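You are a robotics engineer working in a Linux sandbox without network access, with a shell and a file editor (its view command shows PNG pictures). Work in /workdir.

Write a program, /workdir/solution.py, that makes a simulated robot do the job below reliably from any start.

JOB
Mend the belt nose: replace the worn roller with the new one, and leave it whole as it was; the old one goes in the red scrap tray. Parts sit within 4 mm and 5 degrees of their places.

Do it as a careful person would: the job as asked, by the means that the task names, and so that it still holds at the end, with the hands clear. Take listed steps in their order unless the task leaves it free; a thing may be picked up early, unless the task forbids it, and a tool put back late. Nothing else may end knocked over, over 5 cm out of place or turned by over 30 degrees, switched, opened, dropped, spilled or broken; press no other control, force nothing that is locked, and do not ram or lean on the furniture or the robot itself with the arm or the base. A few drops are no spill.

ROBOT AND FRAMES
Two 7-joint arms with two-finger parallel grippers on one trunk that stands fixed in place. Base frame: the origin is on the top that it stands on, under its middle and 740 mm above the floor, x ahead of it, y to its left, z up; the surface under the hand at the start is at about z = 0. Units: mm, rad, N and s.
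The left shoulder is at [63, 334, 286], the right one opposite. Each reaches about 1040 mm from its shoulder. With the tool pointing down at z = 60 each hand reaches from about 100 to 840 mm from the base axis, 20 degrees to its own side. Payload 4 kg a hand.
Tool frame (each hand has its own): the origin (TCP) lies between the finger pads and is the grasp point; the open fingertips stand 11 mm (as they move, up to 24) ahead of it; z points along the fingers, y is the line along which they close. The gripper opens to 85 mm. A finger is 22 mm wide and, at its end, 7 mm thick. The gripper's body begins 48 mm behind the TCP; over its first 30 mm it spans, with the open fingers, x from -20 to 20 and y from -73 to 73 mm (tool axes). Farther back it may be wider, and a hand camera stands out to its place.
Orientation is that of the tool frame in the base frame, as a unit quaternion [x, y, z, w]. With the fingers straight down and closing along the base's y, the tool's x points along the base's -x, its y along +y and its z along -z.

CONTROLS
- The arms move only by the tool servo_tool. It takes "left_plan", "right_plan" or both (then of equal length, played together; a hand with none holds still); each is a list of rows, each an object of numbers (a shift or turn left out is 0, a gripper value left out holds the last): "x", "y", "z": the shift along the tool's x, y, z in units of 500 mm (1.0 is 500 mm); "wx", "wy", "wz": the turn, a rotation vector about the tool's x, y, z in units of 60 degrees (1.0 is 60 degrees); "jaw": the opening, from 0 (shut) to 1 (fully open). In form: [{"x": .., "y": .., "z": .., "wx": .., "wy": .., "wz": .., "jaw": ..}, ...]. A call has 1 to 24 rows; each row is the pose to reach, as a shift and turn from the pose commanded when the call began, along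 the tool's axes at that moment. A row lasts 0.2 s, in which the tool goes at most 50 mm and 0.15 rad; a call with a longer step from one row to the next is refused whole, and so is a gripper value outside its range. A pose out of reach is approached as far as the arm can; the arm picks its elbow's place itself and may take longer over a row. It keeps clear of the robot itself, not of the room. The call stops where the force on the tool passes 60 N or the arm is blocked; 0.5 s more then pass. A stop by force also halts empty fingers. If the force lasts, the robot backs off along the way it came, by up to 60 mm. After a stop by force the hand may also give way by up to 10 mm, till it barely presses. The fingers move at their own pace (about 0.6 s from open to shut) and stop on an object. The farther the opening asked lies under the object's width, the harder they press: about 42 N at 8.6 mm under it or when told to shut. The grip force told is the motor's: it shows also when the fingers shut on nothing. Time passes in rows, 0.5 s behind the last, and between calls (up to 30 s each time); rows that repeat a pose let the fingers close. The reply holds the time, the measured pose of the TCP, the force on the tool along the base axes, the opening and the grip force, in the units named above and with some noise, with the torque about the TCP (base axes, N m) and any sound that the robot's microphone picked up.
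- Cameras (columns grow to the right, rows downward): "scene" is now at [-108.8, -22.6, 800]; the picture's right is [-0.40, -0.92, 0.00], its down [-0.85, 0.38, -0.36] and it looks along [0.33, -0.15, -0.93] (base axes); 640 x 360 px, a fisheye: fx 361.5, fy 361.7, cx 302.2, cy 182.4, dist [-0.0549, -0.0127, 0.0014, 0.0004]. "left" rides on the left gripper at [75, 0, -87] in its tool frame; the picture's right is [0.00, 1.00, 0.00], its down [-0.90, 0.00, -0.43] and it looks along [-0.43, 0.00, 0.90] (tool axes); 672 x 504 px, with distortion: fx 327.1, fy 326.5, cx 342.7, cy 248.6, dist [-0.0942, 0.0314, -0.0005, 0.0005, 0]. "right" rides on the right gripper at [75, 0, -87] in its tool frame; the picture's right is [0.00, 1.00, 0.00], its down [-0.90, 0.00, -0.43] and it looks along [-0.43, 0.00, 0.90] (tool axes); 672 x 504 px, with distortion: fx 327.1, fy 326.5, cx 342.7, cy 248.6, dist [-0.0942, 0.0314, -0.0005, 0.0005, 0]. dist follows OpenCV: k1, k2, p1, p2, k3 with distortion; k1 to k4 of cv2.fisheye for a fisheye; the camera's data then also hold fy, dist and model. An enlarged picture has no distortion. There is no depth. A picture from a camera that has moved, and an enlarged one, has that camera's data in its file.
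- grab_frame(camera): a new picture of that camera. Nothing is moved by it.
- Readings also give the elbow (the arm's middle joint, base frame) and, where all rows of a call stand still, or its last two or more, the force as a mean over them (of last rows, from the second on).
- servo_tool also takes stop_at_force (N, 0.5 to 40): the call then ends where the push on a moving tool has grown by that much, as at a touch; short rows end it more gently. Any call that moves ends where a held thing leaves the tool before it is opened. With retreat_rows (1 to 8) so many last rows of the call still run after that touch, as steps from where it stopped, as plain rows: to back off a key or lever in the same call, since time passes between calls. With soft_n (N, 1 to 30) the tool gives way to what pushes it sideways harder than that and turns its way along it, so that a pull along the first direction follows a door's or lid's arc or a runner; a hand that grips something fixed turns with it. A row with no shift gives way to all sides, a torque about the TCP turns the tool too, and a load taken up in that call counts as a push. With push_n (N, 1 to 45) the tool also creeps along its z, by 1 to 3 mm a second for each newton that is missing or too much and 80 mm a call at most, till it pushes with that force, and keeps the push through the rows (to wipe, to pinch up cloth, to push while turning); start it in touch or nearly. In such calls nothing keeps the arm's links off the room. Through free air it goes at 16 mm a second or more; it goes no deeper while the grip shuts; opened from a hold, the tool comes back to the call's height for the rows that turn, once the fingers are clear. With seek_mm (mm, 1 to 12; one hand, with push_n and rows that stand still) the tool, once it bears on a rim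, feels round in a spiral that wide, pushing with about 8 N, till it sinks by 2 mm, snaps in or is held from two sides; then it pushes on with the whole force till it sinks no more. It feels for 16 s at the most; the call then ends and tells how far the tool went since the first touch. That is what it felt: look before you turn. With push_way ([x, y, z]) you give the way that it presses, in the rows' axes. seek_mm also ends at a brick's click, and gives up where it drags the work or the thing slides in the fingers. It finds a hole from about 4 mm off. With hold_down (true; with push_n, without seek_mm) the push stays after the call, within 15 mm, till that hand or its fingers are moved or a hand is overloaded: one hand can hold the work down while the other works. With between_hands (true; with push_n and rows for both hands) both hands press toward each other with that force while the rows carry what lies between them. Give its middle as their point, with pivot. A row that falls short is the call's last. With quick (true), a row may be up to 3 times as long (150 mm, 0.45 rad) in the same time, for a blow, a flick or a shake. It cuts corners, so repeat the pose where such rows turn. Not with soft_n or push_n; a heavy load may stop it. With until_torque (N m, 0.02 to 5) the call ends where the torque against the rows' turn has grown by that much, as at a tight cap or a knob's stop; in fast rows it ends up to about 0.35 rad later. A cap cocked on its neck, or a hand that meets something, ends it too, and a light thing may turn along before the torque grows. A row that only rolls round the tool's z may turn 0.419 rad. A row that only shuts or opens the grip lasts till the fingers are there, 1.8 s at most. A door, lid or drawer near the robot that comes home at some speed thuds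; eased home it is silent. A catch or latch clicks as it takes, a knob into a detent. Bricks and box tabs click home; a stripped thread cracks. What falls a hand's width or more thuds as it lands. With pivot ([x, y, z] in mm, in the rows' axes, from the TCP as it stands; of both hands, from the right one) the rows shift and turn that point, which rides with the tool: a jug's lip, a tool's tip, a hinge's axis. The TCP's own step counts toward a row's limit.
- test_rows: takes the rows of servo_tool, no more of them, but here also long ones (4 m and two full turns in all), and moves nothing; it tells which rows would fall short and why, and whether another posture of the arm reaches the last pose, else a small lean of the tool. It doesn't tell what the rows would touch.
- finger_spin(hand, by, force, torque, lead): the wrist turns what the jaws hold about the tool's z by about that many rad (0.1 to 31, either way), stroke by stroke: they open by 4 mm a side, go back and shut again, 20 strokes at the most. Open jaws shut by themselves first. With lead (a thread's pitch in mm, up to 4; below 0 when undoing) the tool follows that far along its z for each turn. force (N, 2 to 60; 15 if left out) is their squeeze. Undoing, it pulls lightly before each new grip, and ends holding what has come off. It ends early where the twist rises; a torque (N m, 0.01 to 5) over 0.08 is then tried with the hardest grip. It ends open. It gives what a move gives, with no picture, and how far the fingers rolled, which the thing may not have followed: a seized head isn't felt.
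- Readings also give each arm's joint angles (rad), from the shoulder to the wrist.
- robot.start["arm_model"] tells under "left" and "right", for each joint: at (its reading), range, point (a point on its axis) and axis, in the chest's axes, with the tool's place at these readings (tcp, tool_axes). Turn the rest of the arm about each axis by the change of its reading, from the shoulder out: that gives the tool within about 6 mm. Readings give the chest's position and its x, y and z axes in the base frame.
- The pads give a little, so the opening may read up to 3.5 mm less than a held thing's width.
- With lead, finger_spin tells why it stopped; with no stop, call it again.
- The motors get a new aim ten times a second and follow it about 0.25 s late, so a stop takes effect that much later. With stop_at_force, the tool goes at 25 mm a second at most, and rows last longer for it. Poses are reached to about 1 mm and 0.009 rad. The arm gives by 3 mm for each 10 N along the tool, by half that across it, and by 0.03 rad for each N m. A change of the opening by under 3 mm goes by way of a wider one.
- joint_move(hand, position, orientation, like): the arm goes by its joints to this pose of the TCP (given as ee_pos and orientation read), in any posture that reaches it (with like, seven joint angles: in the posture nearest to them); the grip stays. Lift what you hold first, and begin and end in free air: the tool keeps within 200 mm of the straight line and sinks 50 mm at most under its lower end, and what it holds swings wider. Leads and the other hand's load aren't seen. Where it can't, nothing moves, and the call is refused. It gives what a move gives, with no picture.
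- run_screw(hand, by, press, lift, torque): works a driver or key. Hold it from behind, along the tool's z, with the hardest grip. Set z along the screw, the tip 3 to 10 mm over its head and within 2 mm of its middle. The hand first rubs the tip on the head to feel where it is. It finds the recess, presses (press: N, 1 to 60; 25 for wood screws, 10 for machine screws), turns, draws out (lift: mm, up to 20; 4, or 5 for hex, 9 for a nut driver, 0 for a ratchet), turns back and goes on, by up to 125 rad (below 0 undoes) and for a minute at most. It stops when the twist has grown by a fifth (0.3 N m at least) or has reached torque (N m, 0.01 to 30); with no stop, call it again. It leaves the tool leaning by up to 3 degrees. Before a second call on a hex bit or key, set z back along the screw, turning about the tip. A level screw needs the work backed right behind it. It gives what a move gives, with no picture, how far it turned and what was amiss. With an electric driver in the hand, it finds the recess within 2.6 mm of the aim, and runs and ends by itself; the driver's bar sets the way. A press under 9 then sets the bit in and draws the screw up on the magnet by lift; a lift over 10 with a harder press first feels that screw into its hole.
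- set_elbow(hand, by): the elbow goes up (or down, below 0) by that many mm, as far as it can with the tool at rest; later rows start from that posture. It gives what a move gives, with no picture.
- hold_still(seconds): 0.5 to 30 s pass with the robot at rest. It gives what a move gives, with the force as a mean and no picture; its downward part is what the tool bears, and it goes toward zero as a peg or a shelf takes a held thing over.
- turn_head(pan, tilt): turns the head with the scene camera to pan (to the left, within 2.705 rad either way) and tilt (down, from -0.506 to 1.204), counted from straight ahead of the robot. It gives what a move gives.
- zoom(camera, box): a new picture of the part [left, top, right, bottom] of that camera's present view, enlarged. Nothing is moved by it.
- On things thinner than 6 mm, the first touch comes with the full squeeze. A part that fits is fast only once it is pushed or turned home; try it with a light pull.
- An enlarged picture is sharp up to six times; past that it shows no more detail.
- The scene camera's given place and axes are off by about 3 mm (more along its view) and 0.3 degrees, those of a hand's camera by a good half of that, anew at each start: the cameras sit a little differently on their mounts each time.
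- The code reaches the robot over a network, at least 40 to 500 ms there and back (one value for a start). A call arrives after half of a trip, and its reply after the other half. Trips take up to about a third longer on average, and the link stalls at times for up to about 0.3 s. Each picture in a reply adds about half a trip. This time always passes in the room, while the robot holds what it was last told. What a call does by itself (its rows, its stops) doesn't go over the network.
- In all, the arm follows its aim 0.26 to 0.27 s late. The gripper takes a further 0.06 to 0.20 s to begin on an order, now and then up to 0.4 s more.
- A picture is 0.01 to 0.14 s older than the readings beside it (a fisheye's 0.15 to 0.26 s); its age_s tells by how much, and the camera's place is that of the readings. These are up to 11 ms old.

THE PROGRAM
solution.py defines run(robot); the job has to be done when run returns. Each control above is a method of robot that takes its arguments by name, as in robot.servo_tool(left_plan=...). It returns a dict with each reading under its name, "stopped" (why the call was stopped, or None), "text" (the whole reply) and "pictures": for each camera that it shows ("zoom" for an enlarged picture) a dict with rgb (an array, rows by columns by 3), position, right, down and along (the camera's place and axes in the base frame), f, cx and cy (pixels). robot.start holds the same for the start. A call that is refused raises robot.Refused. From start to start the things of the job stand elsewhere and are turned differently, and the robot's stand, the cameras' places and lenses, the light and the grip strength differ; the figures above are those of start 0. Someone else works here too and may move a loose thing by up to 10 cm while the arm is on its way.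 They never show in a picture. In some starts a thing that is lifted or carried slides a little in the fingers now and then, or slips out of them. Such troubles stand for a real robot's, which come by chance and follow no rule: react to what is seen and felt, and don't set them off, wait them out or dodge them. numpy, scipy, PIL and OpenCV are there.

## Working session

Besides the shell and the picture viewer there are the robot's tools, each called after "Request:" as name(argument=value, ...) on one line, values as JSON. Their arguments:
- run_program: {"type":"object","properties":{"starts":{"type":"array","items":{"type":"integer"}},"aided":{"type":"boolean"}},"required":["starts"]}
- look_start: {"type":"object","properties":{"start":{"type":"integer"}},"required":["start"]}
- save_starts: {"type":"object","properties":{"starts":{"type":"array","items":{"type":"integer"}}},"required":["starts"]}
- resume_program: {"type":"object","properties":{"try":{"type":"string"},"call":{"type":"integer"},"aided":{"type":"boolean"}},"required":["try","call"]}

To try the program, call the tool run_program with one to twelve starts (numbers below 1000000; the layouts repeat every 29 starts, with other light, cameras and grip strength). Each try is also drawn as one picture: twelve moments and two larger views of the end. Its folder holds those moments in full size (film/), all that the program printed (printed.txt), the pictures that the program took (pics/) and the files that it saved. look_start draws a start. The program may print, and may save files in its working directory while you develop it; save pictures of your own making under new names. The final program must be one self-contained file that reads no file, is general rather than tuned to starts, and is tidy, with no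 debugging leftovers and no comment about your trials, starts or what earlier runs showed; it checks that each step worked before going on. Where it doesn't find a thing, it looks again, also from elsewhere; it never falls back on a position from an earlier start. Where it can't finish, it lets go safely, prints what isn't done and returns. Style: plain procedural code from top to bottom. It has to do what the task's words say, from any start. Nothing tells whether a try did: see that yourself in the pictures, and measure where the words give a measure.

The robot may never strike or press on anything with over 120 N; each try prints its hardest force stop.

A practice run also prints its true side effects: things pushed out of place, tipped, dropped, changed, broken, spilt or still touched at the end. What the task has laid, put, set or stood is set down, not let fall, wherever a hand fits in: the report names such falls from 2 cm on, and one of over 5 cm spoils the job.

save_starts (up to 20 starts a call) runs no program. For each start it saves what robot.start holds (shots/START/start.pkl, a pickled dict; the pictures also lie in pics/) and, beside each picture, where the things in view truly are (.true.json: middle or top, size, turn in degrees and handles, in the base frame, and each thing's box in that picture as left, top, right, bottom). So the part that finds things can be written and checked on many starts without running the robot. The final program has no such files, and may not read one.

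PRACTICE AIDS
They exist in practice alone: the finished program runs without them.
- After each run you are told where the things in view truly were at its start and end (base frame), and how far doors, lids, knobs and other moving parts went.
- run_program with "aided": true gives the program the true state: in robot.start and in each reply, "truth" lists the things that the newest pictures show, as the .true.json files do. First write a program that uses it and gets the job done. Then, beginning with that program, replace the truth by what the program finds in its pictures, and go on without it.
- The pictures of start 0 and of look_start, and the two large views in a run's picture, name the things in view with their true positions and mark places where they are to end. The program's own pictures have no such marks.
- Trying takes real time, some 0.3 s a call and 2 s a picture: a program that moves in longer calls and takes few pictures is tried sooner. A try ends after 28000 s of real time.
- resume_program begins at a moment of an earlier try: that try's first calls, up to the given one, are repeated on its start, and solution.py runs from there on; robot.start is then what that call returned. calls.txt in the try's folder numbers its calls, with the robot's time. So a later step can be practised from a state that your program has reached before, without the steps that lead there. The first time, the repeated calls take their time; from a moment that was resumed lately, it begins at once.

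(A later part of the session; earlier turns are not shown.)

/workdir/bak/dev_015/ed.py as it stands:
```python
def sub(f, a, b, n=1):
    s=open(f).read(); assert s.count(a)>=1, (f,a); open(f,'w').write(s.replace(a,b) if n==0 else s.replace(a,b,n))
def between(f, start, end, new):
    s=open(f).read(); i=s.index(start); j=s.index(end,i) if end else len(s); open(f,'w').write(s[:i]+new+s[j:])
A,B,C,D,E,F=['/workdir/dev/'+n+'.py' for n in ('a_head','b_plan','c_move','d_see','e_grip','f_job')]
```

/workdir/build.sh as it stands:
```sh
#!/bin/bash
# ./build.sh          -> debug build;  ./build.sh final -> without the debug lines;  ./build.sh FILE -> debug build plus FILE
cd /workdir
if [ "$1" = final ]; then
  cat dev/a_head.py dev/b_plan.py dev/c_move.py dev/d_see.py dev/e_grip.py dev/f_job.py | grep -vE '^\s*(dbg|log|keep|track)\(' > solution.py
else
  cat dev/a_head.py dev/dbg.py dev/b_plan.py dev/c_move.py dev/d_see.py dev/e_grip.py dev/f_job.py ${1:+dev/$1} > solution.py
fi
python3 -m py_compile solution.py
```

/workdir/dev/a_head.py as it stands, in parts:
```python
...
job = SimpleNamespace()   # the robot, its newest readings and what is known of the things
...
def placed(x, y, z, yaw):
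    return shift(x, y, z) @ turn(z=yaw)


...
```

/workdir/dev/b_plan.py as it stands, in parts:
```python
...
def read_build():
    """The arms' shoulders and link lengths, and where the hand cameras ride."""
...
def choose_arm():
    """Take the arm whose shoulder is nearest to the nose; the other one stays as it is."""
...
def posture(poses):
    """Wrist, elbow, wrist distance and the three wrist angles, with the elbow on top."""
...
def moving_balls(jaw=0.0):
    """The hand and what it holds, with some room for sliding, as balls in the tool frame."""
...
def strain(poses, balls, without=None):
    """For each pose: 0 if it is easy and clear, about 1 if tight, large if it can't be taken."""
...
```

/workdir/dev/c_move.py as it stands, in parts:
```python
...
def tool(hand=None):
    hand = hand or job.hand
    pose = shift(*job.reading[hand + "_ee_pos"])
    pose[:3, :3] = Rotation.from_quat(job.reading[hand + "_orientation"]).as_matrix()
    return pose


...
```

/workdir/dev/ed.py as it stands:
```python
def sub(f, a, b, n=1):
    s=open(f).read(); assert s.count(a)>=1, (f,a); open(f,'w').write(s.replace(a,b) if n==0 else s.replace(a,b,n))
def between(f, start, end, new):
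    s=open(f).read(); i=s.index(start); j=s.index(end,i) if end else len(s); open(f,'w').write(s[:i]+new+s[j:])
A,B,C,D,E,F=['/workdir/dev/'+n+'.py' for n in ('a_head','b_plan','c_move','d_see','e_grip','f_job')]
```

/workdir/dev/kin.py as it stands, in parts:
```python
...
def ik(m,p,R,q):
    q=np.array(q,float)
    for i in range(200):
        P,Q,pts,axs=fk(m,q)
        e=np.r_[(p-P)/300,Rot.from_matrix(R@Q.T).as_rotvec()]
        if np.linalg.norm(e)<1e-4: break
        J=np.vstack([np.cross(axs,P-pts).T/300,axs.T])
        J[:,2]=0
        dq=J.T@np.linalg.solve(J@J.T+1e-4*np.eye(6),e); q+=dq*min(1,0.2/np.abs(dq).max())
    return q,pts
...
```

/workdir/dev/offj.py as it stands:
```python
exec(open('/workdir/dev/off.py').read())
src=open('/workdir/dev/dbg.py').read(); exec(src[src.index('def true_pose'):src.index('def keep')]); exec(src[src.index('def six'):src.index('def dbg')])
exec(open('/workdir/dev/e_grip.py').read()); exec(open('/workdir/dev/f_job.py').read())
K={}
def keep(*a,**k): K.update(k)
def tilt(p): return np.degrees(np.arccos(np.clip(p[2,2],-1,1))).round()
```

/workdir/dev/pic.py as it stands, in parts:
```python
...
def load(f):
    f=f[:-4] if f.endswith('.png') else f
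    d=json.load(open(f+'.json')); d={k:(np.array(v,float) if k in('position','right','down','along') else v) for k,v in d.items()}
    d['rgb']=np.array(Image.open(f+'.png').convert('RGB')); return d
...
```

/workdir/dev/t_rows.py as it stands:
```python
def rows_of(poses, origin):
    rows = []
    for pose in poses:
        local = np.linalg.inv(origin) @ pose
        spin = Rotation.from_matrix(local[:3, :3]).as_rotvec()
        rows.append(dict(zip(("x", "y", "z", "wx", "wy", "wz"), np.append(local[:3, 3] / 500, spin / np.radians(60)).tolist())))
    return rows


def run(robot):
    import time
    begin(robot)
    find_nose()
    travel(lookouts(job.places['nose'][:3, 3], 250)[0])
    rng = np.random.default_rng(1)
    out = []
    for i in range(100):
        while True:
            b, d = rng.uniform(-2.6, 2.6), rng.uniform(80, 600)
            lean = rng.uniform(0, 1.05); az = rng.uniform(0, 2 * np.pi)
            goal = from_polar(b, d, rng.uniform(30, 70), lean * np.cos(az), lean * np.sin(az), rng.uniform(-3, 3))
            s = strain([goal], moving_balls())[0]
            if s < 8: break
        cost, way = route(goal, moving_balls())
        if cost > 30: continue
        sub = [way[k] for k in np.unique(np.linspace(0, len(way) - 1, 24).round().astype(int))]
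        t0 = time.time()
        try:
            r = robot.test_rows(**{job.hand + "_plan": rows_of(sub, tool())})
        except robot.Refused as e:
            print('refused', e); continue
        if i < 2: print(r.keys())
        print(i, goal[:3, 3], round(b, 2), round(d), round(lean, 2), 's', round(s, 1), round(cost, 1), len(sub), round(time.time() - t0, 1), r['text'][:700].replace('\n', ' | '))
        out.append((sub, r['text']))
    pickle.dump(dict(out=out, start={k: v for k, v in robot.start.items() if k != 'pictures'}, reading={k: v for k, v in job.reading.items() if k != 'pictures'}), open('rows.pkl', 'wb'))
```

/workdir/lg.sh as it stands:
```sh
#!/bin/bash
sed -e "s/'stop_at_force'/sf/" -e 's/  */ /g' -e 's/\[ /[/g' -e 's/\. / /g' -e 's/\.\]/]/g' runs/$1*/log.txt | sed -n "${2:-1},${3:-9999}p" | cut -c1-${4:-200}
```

Request:
run_program(starts=[156,145], aided=true)

```text
start 156: the program ran to its end; ended at 50 s after 95 calls; force stops 0; side effects: none; picture: runs/018_start156/film.png
truly, at the start (base frame, mm): new roller middle [385.0, 477.0, 30.0], turned -45.0 degrees; keeper clip middle [281.0, 401.0, 71.0], turned -135.0 degrees; keeper clip middle [94.0, 214.0, 71.0], turned -135.0 degrees; worn roller middle [187.0, 308.0, 40.0], turned -135.0 degrees; red scrap tray top [253.0, 225.0, 4.0], turned 133.0 degrees; leaflet middle [492.0, 141.0, 133.0], turned -123.0 degrees; scrap tray middle [253.0, 225.0, 15.0], turned 133.0 degrees
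truly, at the end (base frame, mm): new roller middle [385.0, 477.0, 30.0], turned -45.0 degrees; keeper clip middle [281.0, 401.0, 71.0], turned -135.0 degrees; keeper clip middle [94.0, 214.0, 71.0], turned -135.0 degrees; worn roller middle [187.0, 308.0, 40.0], turned -135.0 degrees; red scrap tray top [253.0, 225.0, 4.0], turned 133.0 degrees; leaflet middle [492.0, 141.0, 133.0], turned -123.0 degrees; scrap tray middle [253.0, 225.0, 15.0], turned 133.0 degrees
0: joint 4 at its end (1 is at the shoulder); short by 11.0 mm and 2.182 rad; another posture of the arm reaches the last pose)
80 [141.3 638.5  69.3] 1.31 319 0.59 s 0.0 0.0 18 0.3 every row is in reach
81 [-117.5  711.8   46.7] 2.01 421 0.96 s 0.0 0.0 24 0.3 every row is in reach
82 [-14.6 900.6  63.2] 1.7 576 0.87 s 0.0 0.0 24 0.4 every row is in reach
83 [ 55.3 749.8  34.8] 1.58 420 0.64 s 3.5 1.5 24 0.8 every row is in reach
84 [326.9 392.3  44.9] 0.23 274 0.79 s 0.0 0.0 14 0.3 every row is in reach
85 [-248.1  638.2   39.1] 2.36 436 0.75 s 0.3 0.0 24 0.3 every row is in reach
86 [ 87.3 723.5  48.6] 1.5 395 0.22 s 1.0 0.4 24 0.4 every row is in reach
87 [372.8 172.7  57. ] -0.47 350 0.4 s 0.7 0.1 24 1.2 left hand would fall short: row 20, 21, 22, 23, 24 (row 20: the arm would meet the other arm; short by 2.0 mm and 0.628 rad; another posture of the arm reaches the last pose)
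88 [-132.1  128.1   68. ] -2.33 278 0.65 s 0.0 0.7 24 1.5 left hand would fall short: row 17, 18, 19, 20, 21, 22, 23, 24 (row 17: joint 4, 7 at its end (1 is at the shoulder); short by 11.0 mm and 3.142 rad; another posture of the arm reaches the last pose)
89 [372.1 305.4  57.2] -0.08 313 0.15 s 0.0 0.0 24 1.2 left hand would fall short: row 18, 19, 20, 21, 22, 23, 24 (row 18: the arm would meet the other arm; short by 1.0 mm and 0.436 rad; another posture of the arm reaches the last pose)
92 [443.2 326.5  67.9] -0.01 383 0.56 s 7.7 2.5 14 2.7 every row is in reach
93 [478.2 449.2  55.6] 0.28 435 0.83 s 6.8 2.1 24 1.2 every row is in reach
94 [373.2 619.6  50.7] 0.75 427 0.9 s 3.6 0.6 24 1.6 left hand would fall short: row 18, 19, 20, 21 (row 18: the arm would meet the other arm; short by 2.0 mm and 0.925 rad; another posture of the arm reaches the last pose)
95 [ 37.2 237.7  50.8] -1.81 95 0.91 s 0.8 0.3 24 1.9 left hand would fall short: row 15, 16, 17, 18, 19, 20, 21, 22, 23, 24 (row 15: joint 4 at its end (1 is at the shoulder); short by 11.0 mm and 4.119 rad; another posture of the arm reaches the last pose)
96 [371.7 797.   64.7] 0.98 562 0.51 s 1.5 0.7 24 0.6 every row is in reach
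97 [184.1 310.2  63.6] -0.16 126 0.58 s 0.0 0.1 17 0.3 every row is in reach
98 [-59.1 233.9  47.5] -2.46 153 0.31 s 4.3 1.0 24 0.6 every row is in reach
99 [ 35.3 199.2  60. ] -1.76 133 0.37 s 7.1 1.6 24 2.2 left hand would fall short: row 16, 17, 18, 19, 20, 21, 22, 23 (row 16: the arm would meet the robot's body; short by 4.0 mm and 1.518 rad; another posture of the arm reaches the last pose)

start 145: the program ran to its end; ended at 49 s after 99 calls; force stops 0; side effects: none; picture: runs/018_start145/film.png
truly, at the start (base frame, mm): new roller middle [50.0, -178.0, 18.0], turned -124.0 degrees; keeper clip middle [94.0, -214.0, 71.0], turned -45.0 degrees; keeper clip middle [281.0, -401.0, 71.0], turned -45.0 degrees; worn roller middle [187.0, -308.0, 40.0], turned -45.0 degrees; red scrap tray top [393.0, -491.0, 4.0], turned -45.0 degrees; leaflet middle [318.0, -26.0, 133.0], turned -34.0 degrees; scrap tray middle [393.0, -491.0, 15.0], turned -45.0 degrees
truly, at the end (base frame, mm): new roller middle [50.0, -178.0, 18.0], turned -124.0 degrees; keeper clip middle [94.0, -214.0, 71.0], turned -45.0 degrees; keeper clip middle [281.0, -401.0, 71.0], turned -45.0 degrees; worn roller middle [187.0, -308.0, 40.0], turned -45.0 degrees; red scrap tray top [393.0, -491.0, 4.0], turned -45.0 degrees; leaflet middle [318.0, -26.0, 133.0], turned -34.0 degrees; scrap tray middle [393.0, -491.0, 15.0], turned -45.0 degrees
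 -0.54 549 0.02 s 0.0 0.0 19 0.4 every row is in reach
85 [ 451.7 -674.5   65.6] -0.72 522 0.36 s 0.5 0.2 20 0.3 every row is in reach
86 [ -8.2 -95.8  49.3] 1.85 244 0.22 s 1.1 13.8 24 4.6 right hand would fall short: row 22 (row 22: the arm would meet the robot's body; short by 8.0 mm and 3.264 rad; another posture of the arm reaches the last pose)
88 [ -82.  -471.4   38.2] -2.36 201 0.59 s 0.0 0.0 24 1.8 right hand would fall short: row 23 (row 23: joint 4 at its end (1 is at the shoulder); short by 30.0 mm and 5.131 rad; another posture of the arm reaches the last pose)
89 [ 545.6 -429.1   49.3] -0.2 495 0.69 s 0.5 0.4 19 0.4 every row is in reach
90 [ 327.2 -267.5   44.9] 0.23 274 0.79 s 0.0 0.0 18 0.3 every row is in reach
91 [ 162.3 -870.5   42.1] -1.38 550 0.29 s 0.0 0.0 24 0.3 every row is in reach
92 [ 279.2 -579.9   65.4] -0.85 332 0.21 s 1.2 0.2 24 1.2 right hand would fall short: row 14, 15, 16, 17, 18, 19 (row 14: joint 6, 7 at its end (1 is at the shoulder); short by 3.0 mm and 0.803 rad; another posture of the arm reaches the last pose)
93 [ 373.1 -487.1   57. ] -0.47 350 0.4 s 0.7 0.1 24 1.0 right hand would fall short: row 18, 19, 20, 21, 22 (row 18: joint 6, 7 at its end (1 is at the shoulder); short by 1.0 mm and 0.681 rad; another posture of the arm reaches the last pose)
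94 [-131.9 -531.7   68. ] -2.33 278 0.65 s 0.0 0.0 24 1.5 right hand would fall short: row 15, 16, 17, 18, 19, 20, 21, 22, 23, 24 (row 15: joint 4, 7 at its end (1 is at the shoulder); short by 9.0 mm and 2.199 rad; another posture of the arm reaches the last pose)
95 [ 372.3 -354.4   57.2] -0.08 313 0.15 s 0.0 0.0 24 1.0 right hand would fall short: row 16, 17, 18 (row 16: joint 6, 7 at its end (1 is at the shoulder); short by 2.0 mm and 0.384 rad; another posture of the arm reaches the last pose)
96 [-273.9 -570.6   38. ] -2.52 412 0.34 s 0.0 0.0 24 2.2 right hand would fall short: row 17, 18, 19, 20, 21, 22, 23, 24 (row 17: joint 6, 7 at its end (1 is at the shoulder); short by 18.0 mm and 2.374 rad; another posture of the arm reaches the last pose)
97 [ 448.2 -746.1   67. ] -0.82 569 0.59 s 0.0 0.0 24 1.3 right hand would fall short: row 15, 16, 17, 18, 19, 20, 21, 22, 23, 24 (row 15: joint 6, 7 at its end (1 is at the shoulder); short by 6.0 mm and 1.1 rad; another posture of the arm reaches the last pose)
98 [ 443.5 -333.3   67.9] -0.01 383 0.56 s 7.7 2.7 14 0.8 every row is in reach
99 [ 478.4 -210.6   55.6] 0.28 435 0.83 s 6.8 2.0 24 1.0 every row is in reach
```

```bash
cd /workdir; head -3 runs/018_start156/printed.txt | cut -c1-400; for s in 156 145; do grep -c 'every row' runs/018_start$s/printed.txt; grep 'fall short' runs/018_start$s/printed.txt | sed -e 's/ hand would fall short//' -e 's/ (1 is at the shoulder)//' -e 's/another posture of the arm reaches the last pose/AP/' -e 's/  */ /g' | cut -c1-190; done
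```

```text
dict_keys(['stopped', 'text', 'every row is in reach', 'truth', 'pictures'])
0 [633.1 365.1  42.5] 0.06 574 0.15 s 0.0 0.0 17 0.3 every row is in reach
dict_keys(['stopped', 'text', 'every row is in reach', 'truth', 'pictures'])
78
9 [-22.3 163.3 42.5] -2.03 186 0.3 s 7.4 2.0 24 2.5 left: row 18 (row 18: joint 4 at its end; short by 7.0 mm and 3.892 rad; AP)
23 [ 58.6 123.2 49.2] -1.58 207 0.52 s 6.1 1.8 24 4.6 left: row 21, 22, 23, 24 (row 21: joint 4 at its end; short by 9.0 mm and 5.672 rad; AP)
51 [199.2 85.3 64.8] -1.05 281 0.18 s 0.0 0.0 24 1.5 left: row 16, 17, 18, 19, 20, 21, 22, 23, 24 (row 16: the arm would meet the robot's body; short by 3.0 mm and 1.257 rad; AP)
52 [488.8 241.2 58.5] -0.2 438 0.91 s 0.0 0.0 24 1.1 left: row 23, 24 (row 23: joint 6, 7 at its end; short by 6.0 mm and 0.908 rad; AP)
56 [601.9 186.3 68.9] -0.26 561 0.07 s 0.0 0.0 24 1.4 left: row 18, 19, 20, 21, 22, 23, 24 (row 18: the arm would meet the other arm; short by 2.0 mm and 1.03 rad; AP)
63 [-39. 236. 41.4] -2.38 136 0.54 s 0.0 0.2 24 2.3 left: row 15, 16, 17, 18, 19, 20, 21, 22, 23, 24 (row 15: joint 4 at its end; short by 12.0 mm and 4.398 rad; AP)
66 [471.3 425.8 69. ] 0.23 422 0.12 s 0.0 0.0 24 1.1 left: row 23, 24 (row 23: the arm would meet the other arm; short by 2.0 mm and 0.401 rad; AP)
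73 [615.2 266.6 69.4] -0.11 559 0.27 s 0.0 0.0 24 1.2 left: row 19, 20, 21, 22, 23, 24 (row 19: the arm would meet the other arm; short by 4.0 mm and 1.065 rad; AP)
74 [170.1 348.4 38.6] 0.17 112 0.63 s 1.0 0.2 24 1.5 left: row 19 (row 19: joint 4 at its end; short by 10.0 mm and 4.869 rad; AP)
79 [ -8.5 564. 49.3] 1.85 244 0.22 s 1.1 1.1 24 1.3 left: row 20 (row 20: joint 4 at its end; short by 11.0 mm and 2.182 rad; AP)
87 [372.8 172.7 57. ] -0.47 350 0.4 s 0.7 0.1 24 1.2 left: row 20, 21, 22, 23, 24 (row 20: the arm would meet the other arm; short by 2.0 mm and 0.628 rad; AP)
88 [-132.1 128.1 68. ] -2.33 278 0.65 s 0.0 0.7 24 1.5 left: row 17, 18, 19, 20, 21, 22, 23, 24 (row 17: joint 4, 7 at its end; short by 11.0 mm and 3.142 rad; AP)
89 [372.1 305.4 57.2] -0.08 313 0.15 s 0.0 0.0 24 1.2 left: row 18, 19, 20, 21, 22, 23, 24 (row 18: the arm would meet the other arm; short by 1.0 mm and 0.436 rad; AP)
94 [373.2 619.6 50.7] 0.75 427 0.9 s 3.6 0.6 24 1.6 left: row 18, 19, 20, 21 (row 18: the arm would meet the other arm; short by 2.0 mm and 0.925 rad; AP)
95 [ 37.2 237.7 50.8] -1.81 95 0.91 s 0.8 0.3 24 1.9 left: row 15, 16, 17, 18, 19, 20, 21, 22, 23, 24 (row 15: joint 4 at its end; short by 11.0 mm and 4.119 rad; AP)
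99 [ 35.3 199.2 60. ] -1.76 133 0.37 s 7.1 1.6 24 2.2 left: row 16, 17, 18, 19, 20, 21, 22, 23 (row 16: the arm would meet the robot's body; short by 4.0 mm and 1.518 rad; AP)
56
3 [-200.1 -571.2 55.7] -2.39 355 0.48 s 0.0 0.0 24 2.0 right: row 12, 13, 14, 15, 16, 17, 18, 19, 20, 21, 22, 23, 24 (row 12: joint 6, 7 at its end; short by 8.0 mm and 1.309 rad; AP)
6 [ -22. -496.5 42.5] -2.03 186 0.3 s 0.0 0.2 24 1.0 right: row 17, 18, 19, 20, 21, 22, 23, 24 (row 17: joint 6, 7 at its end; short by 7.0 mm and 1.518 rad; AP)
12 [ -9.8 -512.8 61.7] -1.94 196 0.59 s 0.0 0.0 24 1.3 right: row 16, 17, 18, 19, 20, 21, 22, 23, 24 (row 16: joint 4 at its end; short by 16.0 mm and 4.59 rad; AP)
16 [370.3 -76.6 61.5] 0.69 401 0.03 s 0.1 0.0 24 1.1 right: row 19, 20 (row 19: joint 6, 7 at its end; short by 1.0 mm and 0.122 rad; AP)
17 [338.8 10.9 32.6] 0.89 440 0.17 s 0.0 0.0 24 1.1 right: row 19 (row 19: joint 6, 7 at its end; short by 1.0 mm and 0.07 rad; AP)
19 [ 206.8 -665.5 47. ] -1.16 366 0.59 s 0.0 0.0 24 1.2 right: row 20, 21, 22, 23, 24 (row 20: joint 6, 7 at its end; short by 9.0 mm and 1.588 rad; AP)
20 [ 202.4 -682. 41.3] -1.19 380 0.85 s 6.3 0.6 24 1.7 right: row 15, 16, 17, 18, 19, 20, 21, 22, 23, 24 (row 15: joint 6, 7 at its end; short by 5.0 mm and 1.309 rad; AP)
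21 [ 58.9 -536.6 49.2] -1.58 207 0.52 s 6.1 1.8 24 2.5 right: row 18, 19, 20, 21, 22, 23, 24 (row 18: joint 4 at its end; short by 19.0 mm and 5.376 rad; AP)
25 [339.7 100.4 62.5] 0.99 513 0.38 s 0.0 0.0 24 0.8 right: row 19, 20, 21, 22, 23, 24 (row 19: joint 7 at its end; short by 1.0 mm and 0.175 rad; AP)
34 [ 321.8 -848.4 68.6] -1.1 581 0.28 s 0.0 0.0 24 0.9 right: row 16, 17, 18, 19, 20, 21, 22, 23, 24 (row 16: joint 6, 7 at its end; short by 9.0 mm and 1.501 rad; AP)
36 [ 78.6 -701.6 64.9] -1.52 372 0.82 s 0.2 0.2 24 3.3 right: row 11, 12, 13, 14, 15, 16, 17, 18, 19, 20, 21, 22, 23, 24 (row 11: the arm would meet the robot's body; short by 5.0 mm and 1.5
40 [ -31.9 -616.1 53.9] -1.88 301 0.56 s 0.0 0.0 24 1.7 right: row 19, 20, 21, 22, 23, 24 (row 19: joint 6, 7 at its end; short by 11.0 mm and 1.92 rad; AP)
47 [ 102.8 -719.4 53.2] -1.46 392 0.56 s 0.8 0.1 24 3.6 right: row 14, 15, 16, 17, 18, 19, 20, 21, 22, 23 (row 14: joint 6, 7 at its end; short by 6.0 mm and 1.292 rad; AP)
49 [ -49.7 -642.5 54.1] -1.91 331 0.38 s 0.0 0.0 24 1.2 right: row 16, 17, 18, 19, 20, 21, 22, 23, 24 (row 16: joint 6, 7 at its end; short by 7.0 mm and 1.466 rad; AP)
50 [ 568.3 -516.3 47.8] -0.35 541 0.88 s 0.1 0.1 24 1.3 right: row 20, 21, 22, 23, 24 (row 20: joint 6, 7 at its end; short by 3.0 mm and 0.716 rad; AP)
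51 [ 135.4 -805.3 35.9] -1.41 481 0.74 s 3.0 2.3 24 3.2 right: row 13, 14, 15, 16, 17, 18, 19, 20, 21, 22, 23, 24 (row 13: joint 6, 7 at its end; short by 8.0 mm and 1.1 rad; AP)
52 [ 268.8 -406.2 68.2] -0.35 222 0.36 s 2.1 0.7 24 1.8 right: row 13, 14 (row 13: joint 6, 7 at its end; short by 2.0 mm and 0.279 rad; AP)
53 [ 320.3 -702.3 31.8] -0.96 454 0.04 s 0.0 0.0 24 1.3 right: row 15, 16, 17, 18, 19, 20, 21, 22, 23 (row 15: joint 6, 7 at its end; short by 5.0 mm and 1.047 rad; AP)
55 [ 199.5 -574.4 64.8] -1.05 281 0.18 s 0.0 0.0 24 1.4 right: row 15, 16, 17, 18, 19, 20 (row 15: joint 6, 7 at its end; short by 3.0 mm and 0.698 rad; AP)
56 [ 489.1 -418.6 58.5] -0.2 438 0.91 s 0.0 0.0 24 1.2 right: row 20, 21, 22, 23, 24 (row 20: joint 6, 7 at its end; short by 5.0 mm and 1.117 rad; AP)
57 [ 454.7 -239.4 54.9] 0.23 405 0.61 s 0.0 0.0 24 1.2 right: row 22, 23, 24 (row 22: joint 6, 7 at its end; short by 3.0 mm and 0.873 rad; AP)
58 [ -51.8 -703. 66.5] -1.86 389 0.86 s 1.5 0.3 24 1.6 right: row 12, 13, 14, 15, 16, 17, 18, 19, 20, 21 (row 12: joint 6, 7 at its end; short by 8.0 mm and 1.204 rad; AP)
60 [ 602.1 -473.5 68.9] -0.26 561 0.07 s 0.0 0.0 24 1.2 right: row 16, 17, 18, 19, 20, 21, 22, 23 (row 16: joint 6, 7 at its end; short by 5.0 mm and 1.012 rad; AP)
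62 [ 257.1 -878. 47. ] -1.23 582 0.42 s 0.2 0.0 24 2.3 right: row 17, 18, 19, 20, 21, 22, 23, 24 (row 17: joint 6, 7 at its end; short by 12.0 mm and 1.728 rad; AP)
65 [-148.8 -742.3 35.3] -2.04 462 0.36 s 0.0 0.0 24 1.4 right: row 13, 14, 15, 16, 17, 18, 19, 20, 21, 22, 23, 24 (row 13: joint 6, 7 at its end; short by 8.0 mm and 1.553 rad; AP)
68 [ -38.7 -423.7 41.4] -2.38 136 0.54 s 0.0 0.0 24 1.9 right: row 14 (row 14: joint 4 at its end; short by 17.0 mm and 4.276 rad; AP)
70 [ 471.6 -233.9 69. ] 0.23 422 0.12 s 0.0 0.0 24 1.2 right: row 20, 21, 22, 23, 24 (row 20: joint 6, 7 at its end; short by 3.0 mm and 0.541 rad; AP)
71 [-280.5 -562.4 37.8] -2.54 412 0.24 s 0.0 0.0 24 1.2 right: row 22, 23, 24 (row 22: joint 1, 7 at its end; short by 35.0 mm and 3.142 rad; AP)
73 [ 265.4 -168.6 48.5] 0.67 261 0.85 s 0.0 0.0 24 1.1 right: row 21, 22, 23, 24 (row 21: joint 6, 7 at its end; short by 2.0 mm and 0.314 rad; AP)
74 [ 441.8 -422. 68.2] -0.24 393 0.1 s 0.0 0.0 24 1.1 right: row 23, 24 (row 23: joint 6, 7 at its end; short by 5.0 mm and 1.012 rad; AP)
77 [ 615.4 -393.2 69.4] -0.11 559 0.27 s 0.0 0.0 24 1.2 right: row 17, 18, 19, 20, 21, 22, 23, 24 (row 17: joint 6, 7 at its end; short by 5.0 mm and 0.908 rad; AP)
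78 [ 170.3 -311.3 38.6] 0.17 112 0.63 s 1.0 0.3 24 1.8 right: row 17 (row 17: joint 4 at its end; short by 9.0 mm and 4.747 rad; AP)
86 [ -8.2 -95.8 49.3] 1.85 244 0.22 s 1.1 13.8 24 4.6 right: row 22 (row 22: the arm would meet the robot's body; short by 8.0 mm and 3.264 rad; AP)
88 [ -82. -471.4 38.2] -2.36 201 0.59 s 0.0 0.0 24 1.8 right: row 23 (row 23: joint 4 at its end; short by 30.0 mm and 5.131 rad; AP)
92 [ 279.2 -579.9 65.4] -0.85 332 0.21 s 1.2 0.2 24 1.2 right: row 14, 15, 16, 17, 18, 19 (row 14: joint 6, 7 at its end; short by 3.0 mm and 0.803 rad; AP)
93 [ 373.1 -487.1 57. ] -0.47 350 0.4 s 0.7 0.1 24 1.0 right: row 18, 19, 20, 21, 22 (row 18: joint 6, 7 at its end; short by 1.0 mm and 0.681 rad; AP)
94 [-131.9 -531.7 68. ] -2.33 278 0.65 s 0.0 0.0 24 1.5 right: row 15, 16, 17, 18, 19, 20, 21, 22, 23, 24 (row 15: joint 4, 7 at its end; short by 9.0 mm and 2.199 rad; AP)
95 [ 372.3 -354.4 57.2] -0.08 313 0.15 s 0.0 0.0 24 1.0 right: row 16, 17, 18 (row 16: joint 6, 7 at its end; short by 2.0 mm and 0.384 rad; AP)
96 [-273.9 -570.6 38. ] -2.52 412 0.34 s 0.0 0.0 24 2.2 right: row 17, 18, 19, 20, 21, 22, 23, 24 (row 17: joint 6, 7 at its end; short by 18.0 mm and 2.374 rad; AP)
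97 [ 448.2 -746.1 67. ] -0.82 569 0.59 s 0.0 0.0 24 1.3 right: row 15, 16, 17, 18, 19, 20, 21, 22, 23, 24 (row 15: joint 6, 7 at its end; short by 6.0 mm and 1.1 rad; AP)
```

```bash
cd /workdir; cat > dev/offp.py <<'E'
exec(open('/workdir/dev/offj.py').read())
exec(open('/workdir/dev/c_move.py').read())
import re
def setup(start, reading=None, places=None):
    job.robot=SimpleNamespace(start=start); job.reading={**start, **(reading or {})}; job.balks=[]; job.held=None; job.sounds=[]
    read_build()
    if places: job.places=dict(places); choose_arm()
E
cat > /tmp/r1.py <<'E'
exec(open('/workdir/dev/offp.py').read())
for s,ny in ((156,1),(145,-1)):
    d=pickle.load(open(f'/workdir/runs/018_start{s}/rows.pkl','rb'))
    setup(d['start'],d['reading'],{'nose':placed(187,308*ny,0,ny*.785)})
    print(job.reading[job.hand+'_joint angles'],posture(tool()[None])[3])
    for sub,text in d['out']:
        m=re.search(r'\(row (\d+): ([^;]*);',text)
        rv=Rotation.from_matrix([(np.linalg.inv(tool())@p)[:3,:3] for p in sub]).as_rotvec()
        jump=np.flatnonzero(np.linalg.norm(np.diff(rv,axis=0),axis=1)>2)+2
        if m and (not len(jump) or jump[0]>int(m.group(1))):
            k=int(m.group(1))-1
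            w,e,span,ang=posture(np.array(sub))
            print(s,k+1,jump,m.group(2)[:30],sub[k][:3,3],'span',span[k].round(),np.array(ang)[:,k].round(2).tolist(),'wrist',w[k],'elbow',e[k])
E
python3 /tmp/r1.py
```

```text
[0.496, -0.414, 0.185, 2.342, 0.08, 1.21, -1.923] (array([0.]), array([1.2]), array([-1.8]))
[0.37, -0.407, 0.138, 2.342, 0.059, 1.206, 1.829] (array([-0.]), array([1.2]), array([-2.]))
```

```bash
cd /workdir; python3 - <<'E'
exec(open('dev/ed.py').read())
f='dev/t_rows.py'
sub(f,"    rows = []\n","    rows, last = [], np.zeros(3)\n")
sub(f,"        rows.append(dict","        spin = last = min(spin, spin * (1 - 2 * np.pi / max(np.linalg.norm(spin), 1e-9)), key=lambda s: np.linalg.norm(s - last))\n        rows.append(dict")
sub(f,"range(100)","range(200)")
sub(f,"            if s < 8: break","            if s < 25 and (s > 1 or i % 4 == 0): break")
sub(f,"        if i < 2: print(r.keys())\n        print(i,","        if 'every' not in r['text']: print(i,")
E
./build.sh t_rows.py
```

```text
(no output)
```

Request:
run_program(starts=[156,145], aided=true)

```text
start 156: the program ran to its end; ended at 265 s after 180 calls; force stops 0; side effects: none; picture: runs/019_start156/film.png
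truly, at the start (base frame, mm): new roller middle [385.0, 477.0, 30.0], turned -45.0 degrees; keeper clip middle [281.0, 401.0, 71.0], turned -135.0 degrees; keeper clip middle [94.0, 214.0, 71.0], turned -135.0 degrees; worn roller middle [187.0, 308.0, 40.0], turned -135.0 degrees; red scrap tray top [253.0, 225.0, 4.0], turned 133.0 degrees; leaflet middle [492.0, 141.0, 133.0], turned -123.0 degrees; scrap tray middle [253.0, 225.0, 15.0], turned 133.0 degrees
truly, at the end (base frame, mm): new roller middle [385.0, 477.0, 30.0], turned -45.0 degrees; keeper clip middle [281.0, 401.0, 71.0], turned -135.0 degrees; keeper clip middle [94.0, 214.0, 71.0], turned -135.0 degrees; worn roller middle [187.0, 308.0, 40.0], turned -135.0 degrees; red scrap tray top [253.0, 225.0, 4.0], turned 133.0 degrees; leaflet middle [492.0, 141.0, 133.0], turned -123.0 degrees; scrap tray middle [253.0, 225.0, 15.0], turned 133.0 degrees
last pose from here; it does with the tool turned by [0.035, -0.262, -0.017] rad about the base axes)
137 [120.6 160.1  53.7] -1.23 180 0.12 s 16.3 3.1 24 3.5 left hand would fall short: row 24 (row 24: joint 4 at its end (1 is at the shoulder); short by 23.0 mm and 0.0 rad; no clear posture reaches the last pose from here; it does with the tool turned by [-0.052, 0.262, 0.035] rad about the base axes)
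145 [-47.5 535.3  70. ] 2.05 232 0.08 s 17.3 2.9 24 0.9 left hand would fall short: row 24 (row 24: joint 4, 7 at its end (1 is at the shoulder); short by 18.0 mm and 0.0 rad; no clear posture reaches the last pose from here; it does with the tool turned by [-0.14, -0.227, 0.0] rad about the base axes)
147 [341.6 331.5  61. ] 0.01 282 0.2 s 19.1 10.6 24 0.9 left hand would fall short: row 24 (row 24: joint 4 at its end (1 is at the shoulder); short by 5.0 mm and 0.0 rad; another posture of the arm reaches the last pose)
155 [ 75.6 458.9  47.2] 1.45 130 0.9 s 9.6 8.7 17 1.3 left hand would fall short: row 11, 12, 13, 14, 15, 16, 17 (row 11: the arm would meet the robot's body; short by 7.0 mm and 0.052 rad; another posture of the arm reaches the last pose)
162 [148.3 173.9  58.4] -1.05 179 0.44 s 18.9 3.8 11 0.8 left hand would fall short: row 10, 11 (row 10: joint 4 at its end (1 is at the shoulder); short by 13.0 mm and 0.052 rad; no clear posture reaches the last pose from here; it does with the tool turned by [-0.192, 0.175, 0.035] rad about the base axes)
164 [ 44.5 545.8  43.9] 1.64 217 0.11 s 20.2 3.9 17 1.1 left hand would fall short: row 16, 17 (row 16: joint 4 at its end (1 is at the shoulder); short by 6.0 mm and 0.0 rad; no clear posture reaches the last pose from here; it does with the tool turned by [-0.157, -0.209, 0.017] rad about the base axes)
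165 [-12.4 138.   35.1] -1.93 205 0.22 s 17.5 10.0 24 4.6 left hand would fall short: row 20 (row 20: the arm would meet the robot's body; short by 16.0 mm and 5.411 rad; another posture of the arm reaches the last pose)
178 [-254.6  541.6   64.7] 2.55 379 0.43 s 9.2 14.7 24 3.2 left hand would fall short: row 14, 15, 16, 17, 18, 19, 20, 21, 22, 23 (row 14: joint 1, 7 at its end (1 is at the shoulder); short by 5.0 mm and 0.035 rad; another posture of the arm reaches the last pose)
194 [229.6  57.7  36.2] -1.01 321 0.27 s 21.5 8.9 23 1.2 left hand would fall short: row 19, 20 (row 19: the arm would meet the robot's body; short by 17.0 mm and 0.087 rad; another posture of the arm reaches the last pose)

start 145: the program ran to its end; ended at 293 s after 196 calls; force stops 0; side effects: none; picture: runs/019_start145/film.png
truly, at the start (base frame, mm): new roller middle [50.0, -178.0, 18.0], turned -124.0 degrees; keeper clip middle [94.0, -214.0, 71.0], turned -45.0 degrees; keeper clip middle [281.0, -401.0, 71.0], turned -45.0 degrees; worn roller middle [187.0, -308.0, 40.0], turned -45.0 degrees; red scrap tray top [393.0, -491.0, 4.0], turned -45.0 degrees; leaflet middle [318.0, -26.0, 133.0], turned -34.0 degrees; scrap tray middle [393.0, -491.0, 15.0], turned -45.0 degrees
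truly, at the end (base frame, mm): new roller middle [50.0, -178.0, 18.0], turned -124.0 degrees; keeper clip middle [94.0, -214.0, 71.0], turned -45.0 degrees; keeper clip middle [281.0, -401.0, 71.0], turned -45.0 degrees; worn roller middle [187.0, -308.0, 40.0], turned -45.0 degrees; red scrap tray top [393.0, -491.0, 4.0], turned -45.0 degrees; leaflet middle [318.0, -26.0, 133.0], turned -34.0 degrees; scrap tray middle [393.0, -491.0, 15.0], turned -45.0 degrees
ere; it does with the tool turned by [0.035, -0.262, -0.017] rad about the base axes)
154 [ 120.9 -499.6   53.7] -1.23 180 0.12 s 16.3 3.1 24 1.6 right hand would fall short: row 24 (row 24: joint 4, 7 at its end (1 is at the shoulder); short by 20.0 mm and 0.0 rad; no clear posture reaches the last pose from here; it does with the tool turned by [-0.052, 0.244, 0.035] rad about the base axes)
163 [ -47.2 -124.5   70. ] 2.05 232 0.08 s 17.3 2.9 23 1.3 right hand would fall short: row 23 (row 23: joint 4 at its end (1 is at the shoulder); short by 16.0 mm and 0.0 rad; no clear posture reaches the last pose from here; it does with the tool turned by [-0.14, -0.227, 0.0] rad about the base axes)
166 [ 341.9 -328.3   61. ] 0.01 282 0.2 s 19.2 9.4 21 1.2 right hand would fall short: row 20, 21 (row 20: joint 4 at its end (1 is at the shoulder); short by 8.0 mm and 0.0 rad; another posture of the arm reaches the last pose)
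167 [-124.3 -671.6   45.2] -2.07 388 0.94 s 14.6 15.3 24 3.0 right hand would fall short: row 19, 20, 21, 22, 23, 24 (row 19: joint 4, 5 at its end (1 is at the shoulder); short by 8.0 mm and 0.07 rad; another posture of the arm reaches the last pose)
172 [  75.9 -200.9   47.2] 1.45 130 0.9 s 9.6 8.7 20 1.6 right hand would fall short: row 15 (row 15: the arm would meet the robot's body; short by 19.0 mm and 0.0 rad; another posture of the arm reaches the last pose)
179 [ 148.6 -485.9   58.4] -1.05 179 0.44 s 18.9 3.9 13 1.2 right hand would fall short: row 12, 13 (row 12: joint 4 at its end (1 is at the shoulder); short by 14.0 mm and 0.035 rad; no clear posture reaches the last pose from here; it does with the tool turned by [-0.192, 0.175, 0.035] rad about the base axes)
181 [  44.8 -114.    43.9] 1.64 217 0.11 s 22.0 4.1 22 1.7 right hand would fall short: row 22 (row 22: joint 4 at its end (1 is at the shoulder); short by 19.0 mm and 0.0 rad; no clear posture reaches the last pose from here; it does with the tool turned by [-0.157, -0.209, 0.017] rad about the base axes)
183 [ -12.2 -521.8   35.1] -1.93 205 0.22 s 17.5 10.0 24 3.7 right hand would fall short: row 17, 19, 20, 21, 22 (row 17: joint 4, 7 at its end (1 is at the shoulder); short by 3.0 mm and 0.052 rad; another posture of the arm reaches the last pose)
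185 [ 374.3 -633.8   53. ] -0.77 437 1.0 s 7.4 1.3 24 1.4 right hand would fall short: row 24 (row 24: joint 6 at its end (1 is at the shoulder); short by 4.0 mm and 0.017 rad; another posture of the arm reaches the last pose)
```

```bash
cd /workdir; cat > /tmp/r1.py <<'E'
exec(open('/workdir/dev/offp.py').read())
for s,ny in ((156,1),(145,-1)):
    d=pickle.load(open(f'/workdir/runs/019_start{s}/rows.pkl','rb'))
    setup(d['start'],d['reading'],{'nose':placed(187,308*ny,0,ny*.785)})
    ok=[]
    for sub,text in d['out']:
        m=re.search(r'\(row (\d+): ([^;]*);[^;]*by ([\d.]+) mm and ([\d.]+)',text)
        st=strain(np.array(sub),moving_balls())
        if not m: ok.append(st.max()); continue
        k=int(m.group(1))-1
        if float(m.group(4))>0.5: continue
        w,e,span,ang=posture(np.array(sub))
        if 'joint 4' in m.group(2) and span[k]<255: print('span',span[k].round(),end='; '); continue
        print('\n',s,k+1,m.group(2)[:30],m.group(3),m.group(4),'st',st[k].round(1),sub[k][:3,3].round(),'span',span[k].round(),np.array(ang)[:,k].round(2).tolist(),'wrist',w[k].round(),'elbow',e[k].round(),end='')
    print('\nok',np.sort(ok).round())
E
python3 /tmp/r1.py
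```

```text
span 226.0; span 236.0; span 228.0; 
 156 17 the arm would meet the other a 18.0 0.0 st 0.3 [222.   3. 106.] span 388.0 [-0.14, 0.65, -2.5] wrist [245.  14. 414.] elbow [150. 175. 667.]span 235.0; span 237.0; span 229.0; 
 156 11 the arm would meet the robot's 8.0 0.035 st 0.0 [134. 413.  63.] span 281.0 [-0.42, 0.79, 0.05] wrist [  3. 605. 268.] elbow [ -1. 623. 582.]span 235.0; span 236.0; span 240.0; span 231.0; 
 156 22 the arm would meet the robot's 19.0 0.0 st 6.3 [109. 175.  91.] span 296.0 [0.6, 0.97, -2.9] wrist [-147.  120.  256.] elbow [-158.  109.  570.]
 156 18 the arm would meet the other a 6.0 0.017 st 0.8 [226. -39.  92.] span 326.0 [-1.16, 0.35, -2.56] wrist [253.  83. 375.] elbow [175. 183. 663.]
 156 13 joint 6 at its end (1 is at th 18.0 0.052 st 24.1 [536. 212.  67.] span 726.0 [-0.22, 2.24, -1.17] wrist [779. 233. 257.] elbow [475. 274. 325.]span 228.0; span 228.0; span 234.0; 
 156 11 the arm would meet the robot's 7.0 0.052 st 0.0 [ 76. 459. 227.] span 269.0 [-0.44, 1.33, 2.04] wrist [-161.  405.  420.] elbow [-21. 358. 698.]span 232.0; span 234.0; 
 156 14 joint 1, 7 at its end (1 is at 5.0 0.035 st 6.2 [104. 602. 172.] span 274.0 [-0.19, 0.5, 2.9] wrist [ 72. 531. 471.] elbow [ 59. 323. 706.]
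 156 19 the arm would meet the robot's 17.0 0.087 st 0.0 [230.  58. 156.] span 292.0 [-0.08, 0.39, 1.89] wrist [192. 131. 454.] elbow [ 86. 291. 704.]
ok [ 0.  0.  0.  0.  0.  0.  0.  0.  0.  0.  0.  0.  0.  0.  0.  0.  0.  0.  0.  0.  0.  0.  0.  0.  0.  0.  0.  0.  1.  1.  1.  1.  1.  1.  1.  1.  1.  1.  1.  2.  2.  2.  2.  2.  2.  2.  2.
  2.  2.  2.  2.  2.  2.  2.  2.  3.  3.  3.  3.  3.  3.  3.  3.  3.  3.  4.  4.  4.  4.  4.  4.  4.  4.  5.  5.  5.  5.  5.  5.  5.  5.  6.  6.  6.  6.  6.  6.  6.  6.  6.  6.  7.  7.  7.
  7.  7.  8.  8.  8.  8.  8.  8.  8.  9.  9.  9.  9.  9.  9.  9. 10. 10. 10. 10. 10. 11. 11. 11. 11. 12. 12. 12. 12. 12. 12. 12. 13. 13. 13. 13. 13. 14. 14. 14. 14. 14. 14. 15. 16. 17. 17.
 17. 18. 18. 18. 18. 19. 21. 22. 23. 26.]
span 238.0; span 229.0; 
 145 24 the arm would meet the robot's 8.0 0.175 st 10.1 [ 145. -401.   33.] span 248.0 [0.54, 0.54, 2.36] wrist [  69. -578.  275.] elbow [  70. -625.  586.]span 231.0; span 228.0; 
 145 23 the arm would meet the robot's 4.0 0.192 st 0.6 [  35. -432.   99.] span 257.0 [0.06, 0.74, 1.74] wrist [ -25. -555.  377.] elbow [   6. -472.  678.]span 231.0; 
 145 23 the arm would meet the robot's 7.0 0.052 st 0.2 [  -4. -411.   66.] span 324.0 [-0.29, 0.96, -0.5] wrist [  89. -649.  241.] elbow [  89. -652.  555.]
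 145 23 the arm would meet the robot's 7.0 0.209 st 15.8 [  54. -472.   65.] span 241.0 [0.74, 0.69, 1.56] wrist [-168. -407.  270.] elbow [-227. -427.  578.]span 229.0; 
 145 14 the arm would meet the other a 23.0 0.07 st 0.0 [420.  -2. 102.] span 510.0 [-0.09, 0.88, -2.39] wrist [410.  19. 411.] elbow [ 243. -148.  618.]span 221.0; span 226.0; span 230.0; 
 145 15 joint 6 at its end (1 is at th 10.0 0.07 st 24.1 [ 536. -448.   67.] span 727.0 [-0.22, 2.24, -1.17] wrist [ 780. -427.  257.] elbow [ 475. -386.  325.]span 228.0; span 228.0; span 246.0; span 232.0; 
 145 15 the arm would meet the robot's 19.0 0.0 st 1.0 [  76. -201.  197.] span 255.0 [-0.46, 1.2, 2.1] wrist [-160. -255.  390.] elbow [ -62. -288.  686.]span 232.0; span 225.0; span 231.0; 
 145 24 joint 6 at its end (1 is at th 4.0 0.017 st 7.4 [ 374. -634.   53.] span 694.0 [-0.16, 2.07, 1.32] wrist [ 603. -757.  221.] elbow [ 385. -585.  367.]
ok [ 0.  0.  0.  0.  0.  0.  0.  0.  0.  0.  0.  0.  0.  0.  0.  0.  0.  0.  0.  0.  0.  0.  1.  1.  1.  1.  1.  1.  1.  1.  1.  1.  1.  1.  2.  2.  2.  2.  2.  2.  2.  2.  2.  2.  2.  2.  2.
  2.  2.  2.  2.  2.  2.  2.  2.  2.  2.  2.  3.  3.  3.  3.  3.  3.  3.  3.  3.  3.  3.  3.  3.  4.  4.  4.  4.  4.  4.  4.  5.  5.  5.  5.  5.  6.  6.  6.  6.  6.  6.  6.  6.  6.  6.  7.
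  7.  7.  7.  7.  7.  7.  7.  8.  8.  8.  8.  8.  8.  8.  8.  9.  9.  9.  9.  9.  9.  9. 10. 10. 10. 10. 11. 11. 12. 12. 12. 12. 12. 12. 13. 13. 13. 13. 13. 13. 13. 13. 14. 14. 14. 14. 15.
 16. 16. 17. 17. 17. 18. 18. 19. 20. 20. 22. 22. 22. 23. 23. 24. 24. 26.]
```

```bash
cd /workdir; for s in 147 149 158; do echo "=== $s"; grep -o 'leaflet middle[^;]*' runs/017_start$s/printed.txt | head -1;  ./lg.sh 017_start$s 1 999 260 | sed -n '/DROP\|LOST/,$p' | grep -v '# spot\|# peak' | sed -e 's/ all \[[^]]*\]//' -e 's/array//g' -e 's/ERR \[[^]]*\]//' -e 's/ F \[[^]]*\] w / w/' | grep -E '# (grip|park|LOST|DROP|route ([3-9]|[0-9][0-9]))|\[keep \[|e=[1-9][0-9]' | cut -c1-150 | awk '!/# route/ || !p {print} {p=0} /# park/{p=1}' | tail -42; done
```

```text
=== 147
 # DROP far clip 0 16 [281 -402.1 73.9]
t=60.5 [330.9 -412.2 113 ] e=0.3/0.006 w20.1 0.1 [keep [333 -411 13] 135.0 111]
 # LOST far clip
 # grip far clip DETOUR 49.0 61 at [0 15.4 3.7] dir [-0 -10 2] lean 13.0 16.0
 # grip far clip DETOUR 49.0 61 at [0 15.4 3.7] dir [-0 -10 2] lean 13.0 16.0
 # grip far clip DETOUR 49.0 61 at [0 15.4 3.7] dir [-0 -10 2] lean 13.0 16.0
 # grip far clip DETOUR 49.0 61 at [0 15.4 3.7] dir [-0 -10 2] lean 13.0 16.0
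 # grip far clip DETOUR 49.0 61 at [0 15.4 3.7] dir [-0 -10 2] lean 15.0 16.0
 # park [541.2 -522.4 13 ] 0.0 12.15 12.15
t=156.3 [539.8 -527.6 27.8] e=0.0/0.000 w61.6 0.1 {'jaw': 61} [keep [540 -542 10] 90.0 102]
 # grip near clip direct 14.0 36 at [7.8 0 43 ] dir [-4 0 -9] lean 24.0 0.42
 # grip near clip direct 14.0 36 at [7.8 0 43 ] dir [-4 0 -9] lean 24.0 0.42
 # park [-105.5 -234.1 0 ] 120.0 2.01 2.42
t=206.8 [-110 -225.3 43.1] e=0.0/0.000 w36.2 0.0 {'jaw': 36} [keep [-106 -232 17] 30.0 0]
 # grip worn roller direct 36.0 54 at [1 0 15] dir [-1 0 -10] lean 24.0 2.83
 # grip worn roller direct 36.0 54 at [2.1 0 14.9] dir [-1 0 -10] lean 25.0 2.84
 # route 4.07 30
 # grip new roller direct 36.0 54 at [2.5 0 17.8] dir [-1 0 -10] lean 25.0 3.95
 # route 5.94 33
 # grip new roller direct 36.0 45 at [5 0 17.3] dir [-3 0 -10] lean 25.0 6.26
 # grip near clip direct 14.0 36 at [7.8 0 43 ] dir [-4 0 -9] lean 24.0 0.42
 # route 37.5 43
 # grip near clip direct 14.0 36 at [7.8 0 43 ] dir [-4 0 -9] lean 24.0 0.42
 # DROP near clip 12 23 [16 -231.8 94.4]
t=344.1 [41.1 -224 138.3] e=0.2/0.002 w19.9 0.1 [keep [23 -215 17] -10.0 0]
 # LOST near clip
 # grip near clip direct 14.0 36 at [9 0 43] dir [-5 0 -9] lean 30.0 0.49
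 # grip near clip direct 14.0 36 at [9 0 43] dir [-5 0 -9] lean 28.0 0.49
 # grip far clip DETOUR 30.0 42 at [0 21 40.3] dir [-0 -7 -7] lean 58.0 10.12
 # route 53.47 43
=== 149
 # DROP near clip 3 8 [138.8 -197.7 68.9]
t=89.2 [170.6 -144.6 93.6] e=0.9/0.005 w20.0 0.2 [keep [247 -143 10] 27.0 102]
 # LOST near clip
t=91.2 [170.6 -144.7 93.6] e=45.0/0.000 w35.7 0.1 
 # grip near clip DETOUR 49.0 61 at [-0 -15.4 3.7] dir [0 10 2] lean 9.0 16.91
 # grip near clip DETOUR 49.0 61 at [-0 -15.4 3.7] dir [0 10 2] lean 3.0 17.4
 # route 511.21 38
 # park [283.1 245 13 ] 100.0 13.48 524.69
 # park [-16.9 185 13 ] 100.0 14.13 14.33
t=140.9 [-24.6 185.3 28.6] e=0.0/0.000 w60.6 0.0 {'jaw': 61} [keep [-35 183 10] 10.0 102]
 # grip worn roller direct 36.0 54 at [1 0 15] dir [-1 0 -10] lean 24.0 2.81
 # route 128.74 29
 # route 3355.84 44
=== 158
 # DROP near clip 9 18 [127.6 -154 59.4]
t=102.6 [151 -144.5 97.6] e=0.5/0.007 w19.5 0.0 [keep [129 -85 10] -145.0 102]
 # LOST near clip
 # grip near clip DETOUR 49.0 61 at [0 21.7 -2.7] dir [-0 -9 4] lean 10.0 17.66
 # grip near clip DETOUR 49.0 61 at [0 20.6 -4.9] dir [-0 -9 5] lean 17.0 21.03
 # park [242.8 165.1 13 ] -100.0 12.28 12.93
 # park [-17.2 185.1 13 ] -100.0 12.55 22.55
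 # park [-97.2 165.1 13 ] -80.0 12.88 14.28
t=160.9 [243.6 165.4 35.6] e=0.0/0.000 w60.8 0.0 {'jaw': 61} [keep [226 169 10] 168.0 102]
 # grip worn roller direct 36.0 54 at [1 0 15] dir [-1 0 -10] lean 24.0 2.83
 # grip worn roller direct 36.0 54 at [2.1 0 14.9] dir [-1 0 -10] lean 25.0 2.84
 # route 3.06 24
 # grip new roller direct 36.0 54 at [3.3 0 6.2] dir [-5 0 -9] lean 32.0 1.61
 # grip new roller direct 36.0 54 at [-0.4 0 3 ] dir [1 0 -10] lean 9.0 1.11
 # route 7.9 24
 # DROP new roller 21 24 [185.6 -285 100.7]
 # LOST new roller
 # grip new roller direct 36.0 54 at [1.2 0 2.7] dir [-4 0 -9] lean 27.0 0.97
 # grip new roller direct 36.0 54 at [1.2 0 2.7] dir [-4 0 -9] lean 28.0 0.94
 # grip near clip DETOUR 49.0 61 at [0 14.4 0.6] dir [-0 -9 4] lean 12.0 16.05
 # route 1058.77 29
```

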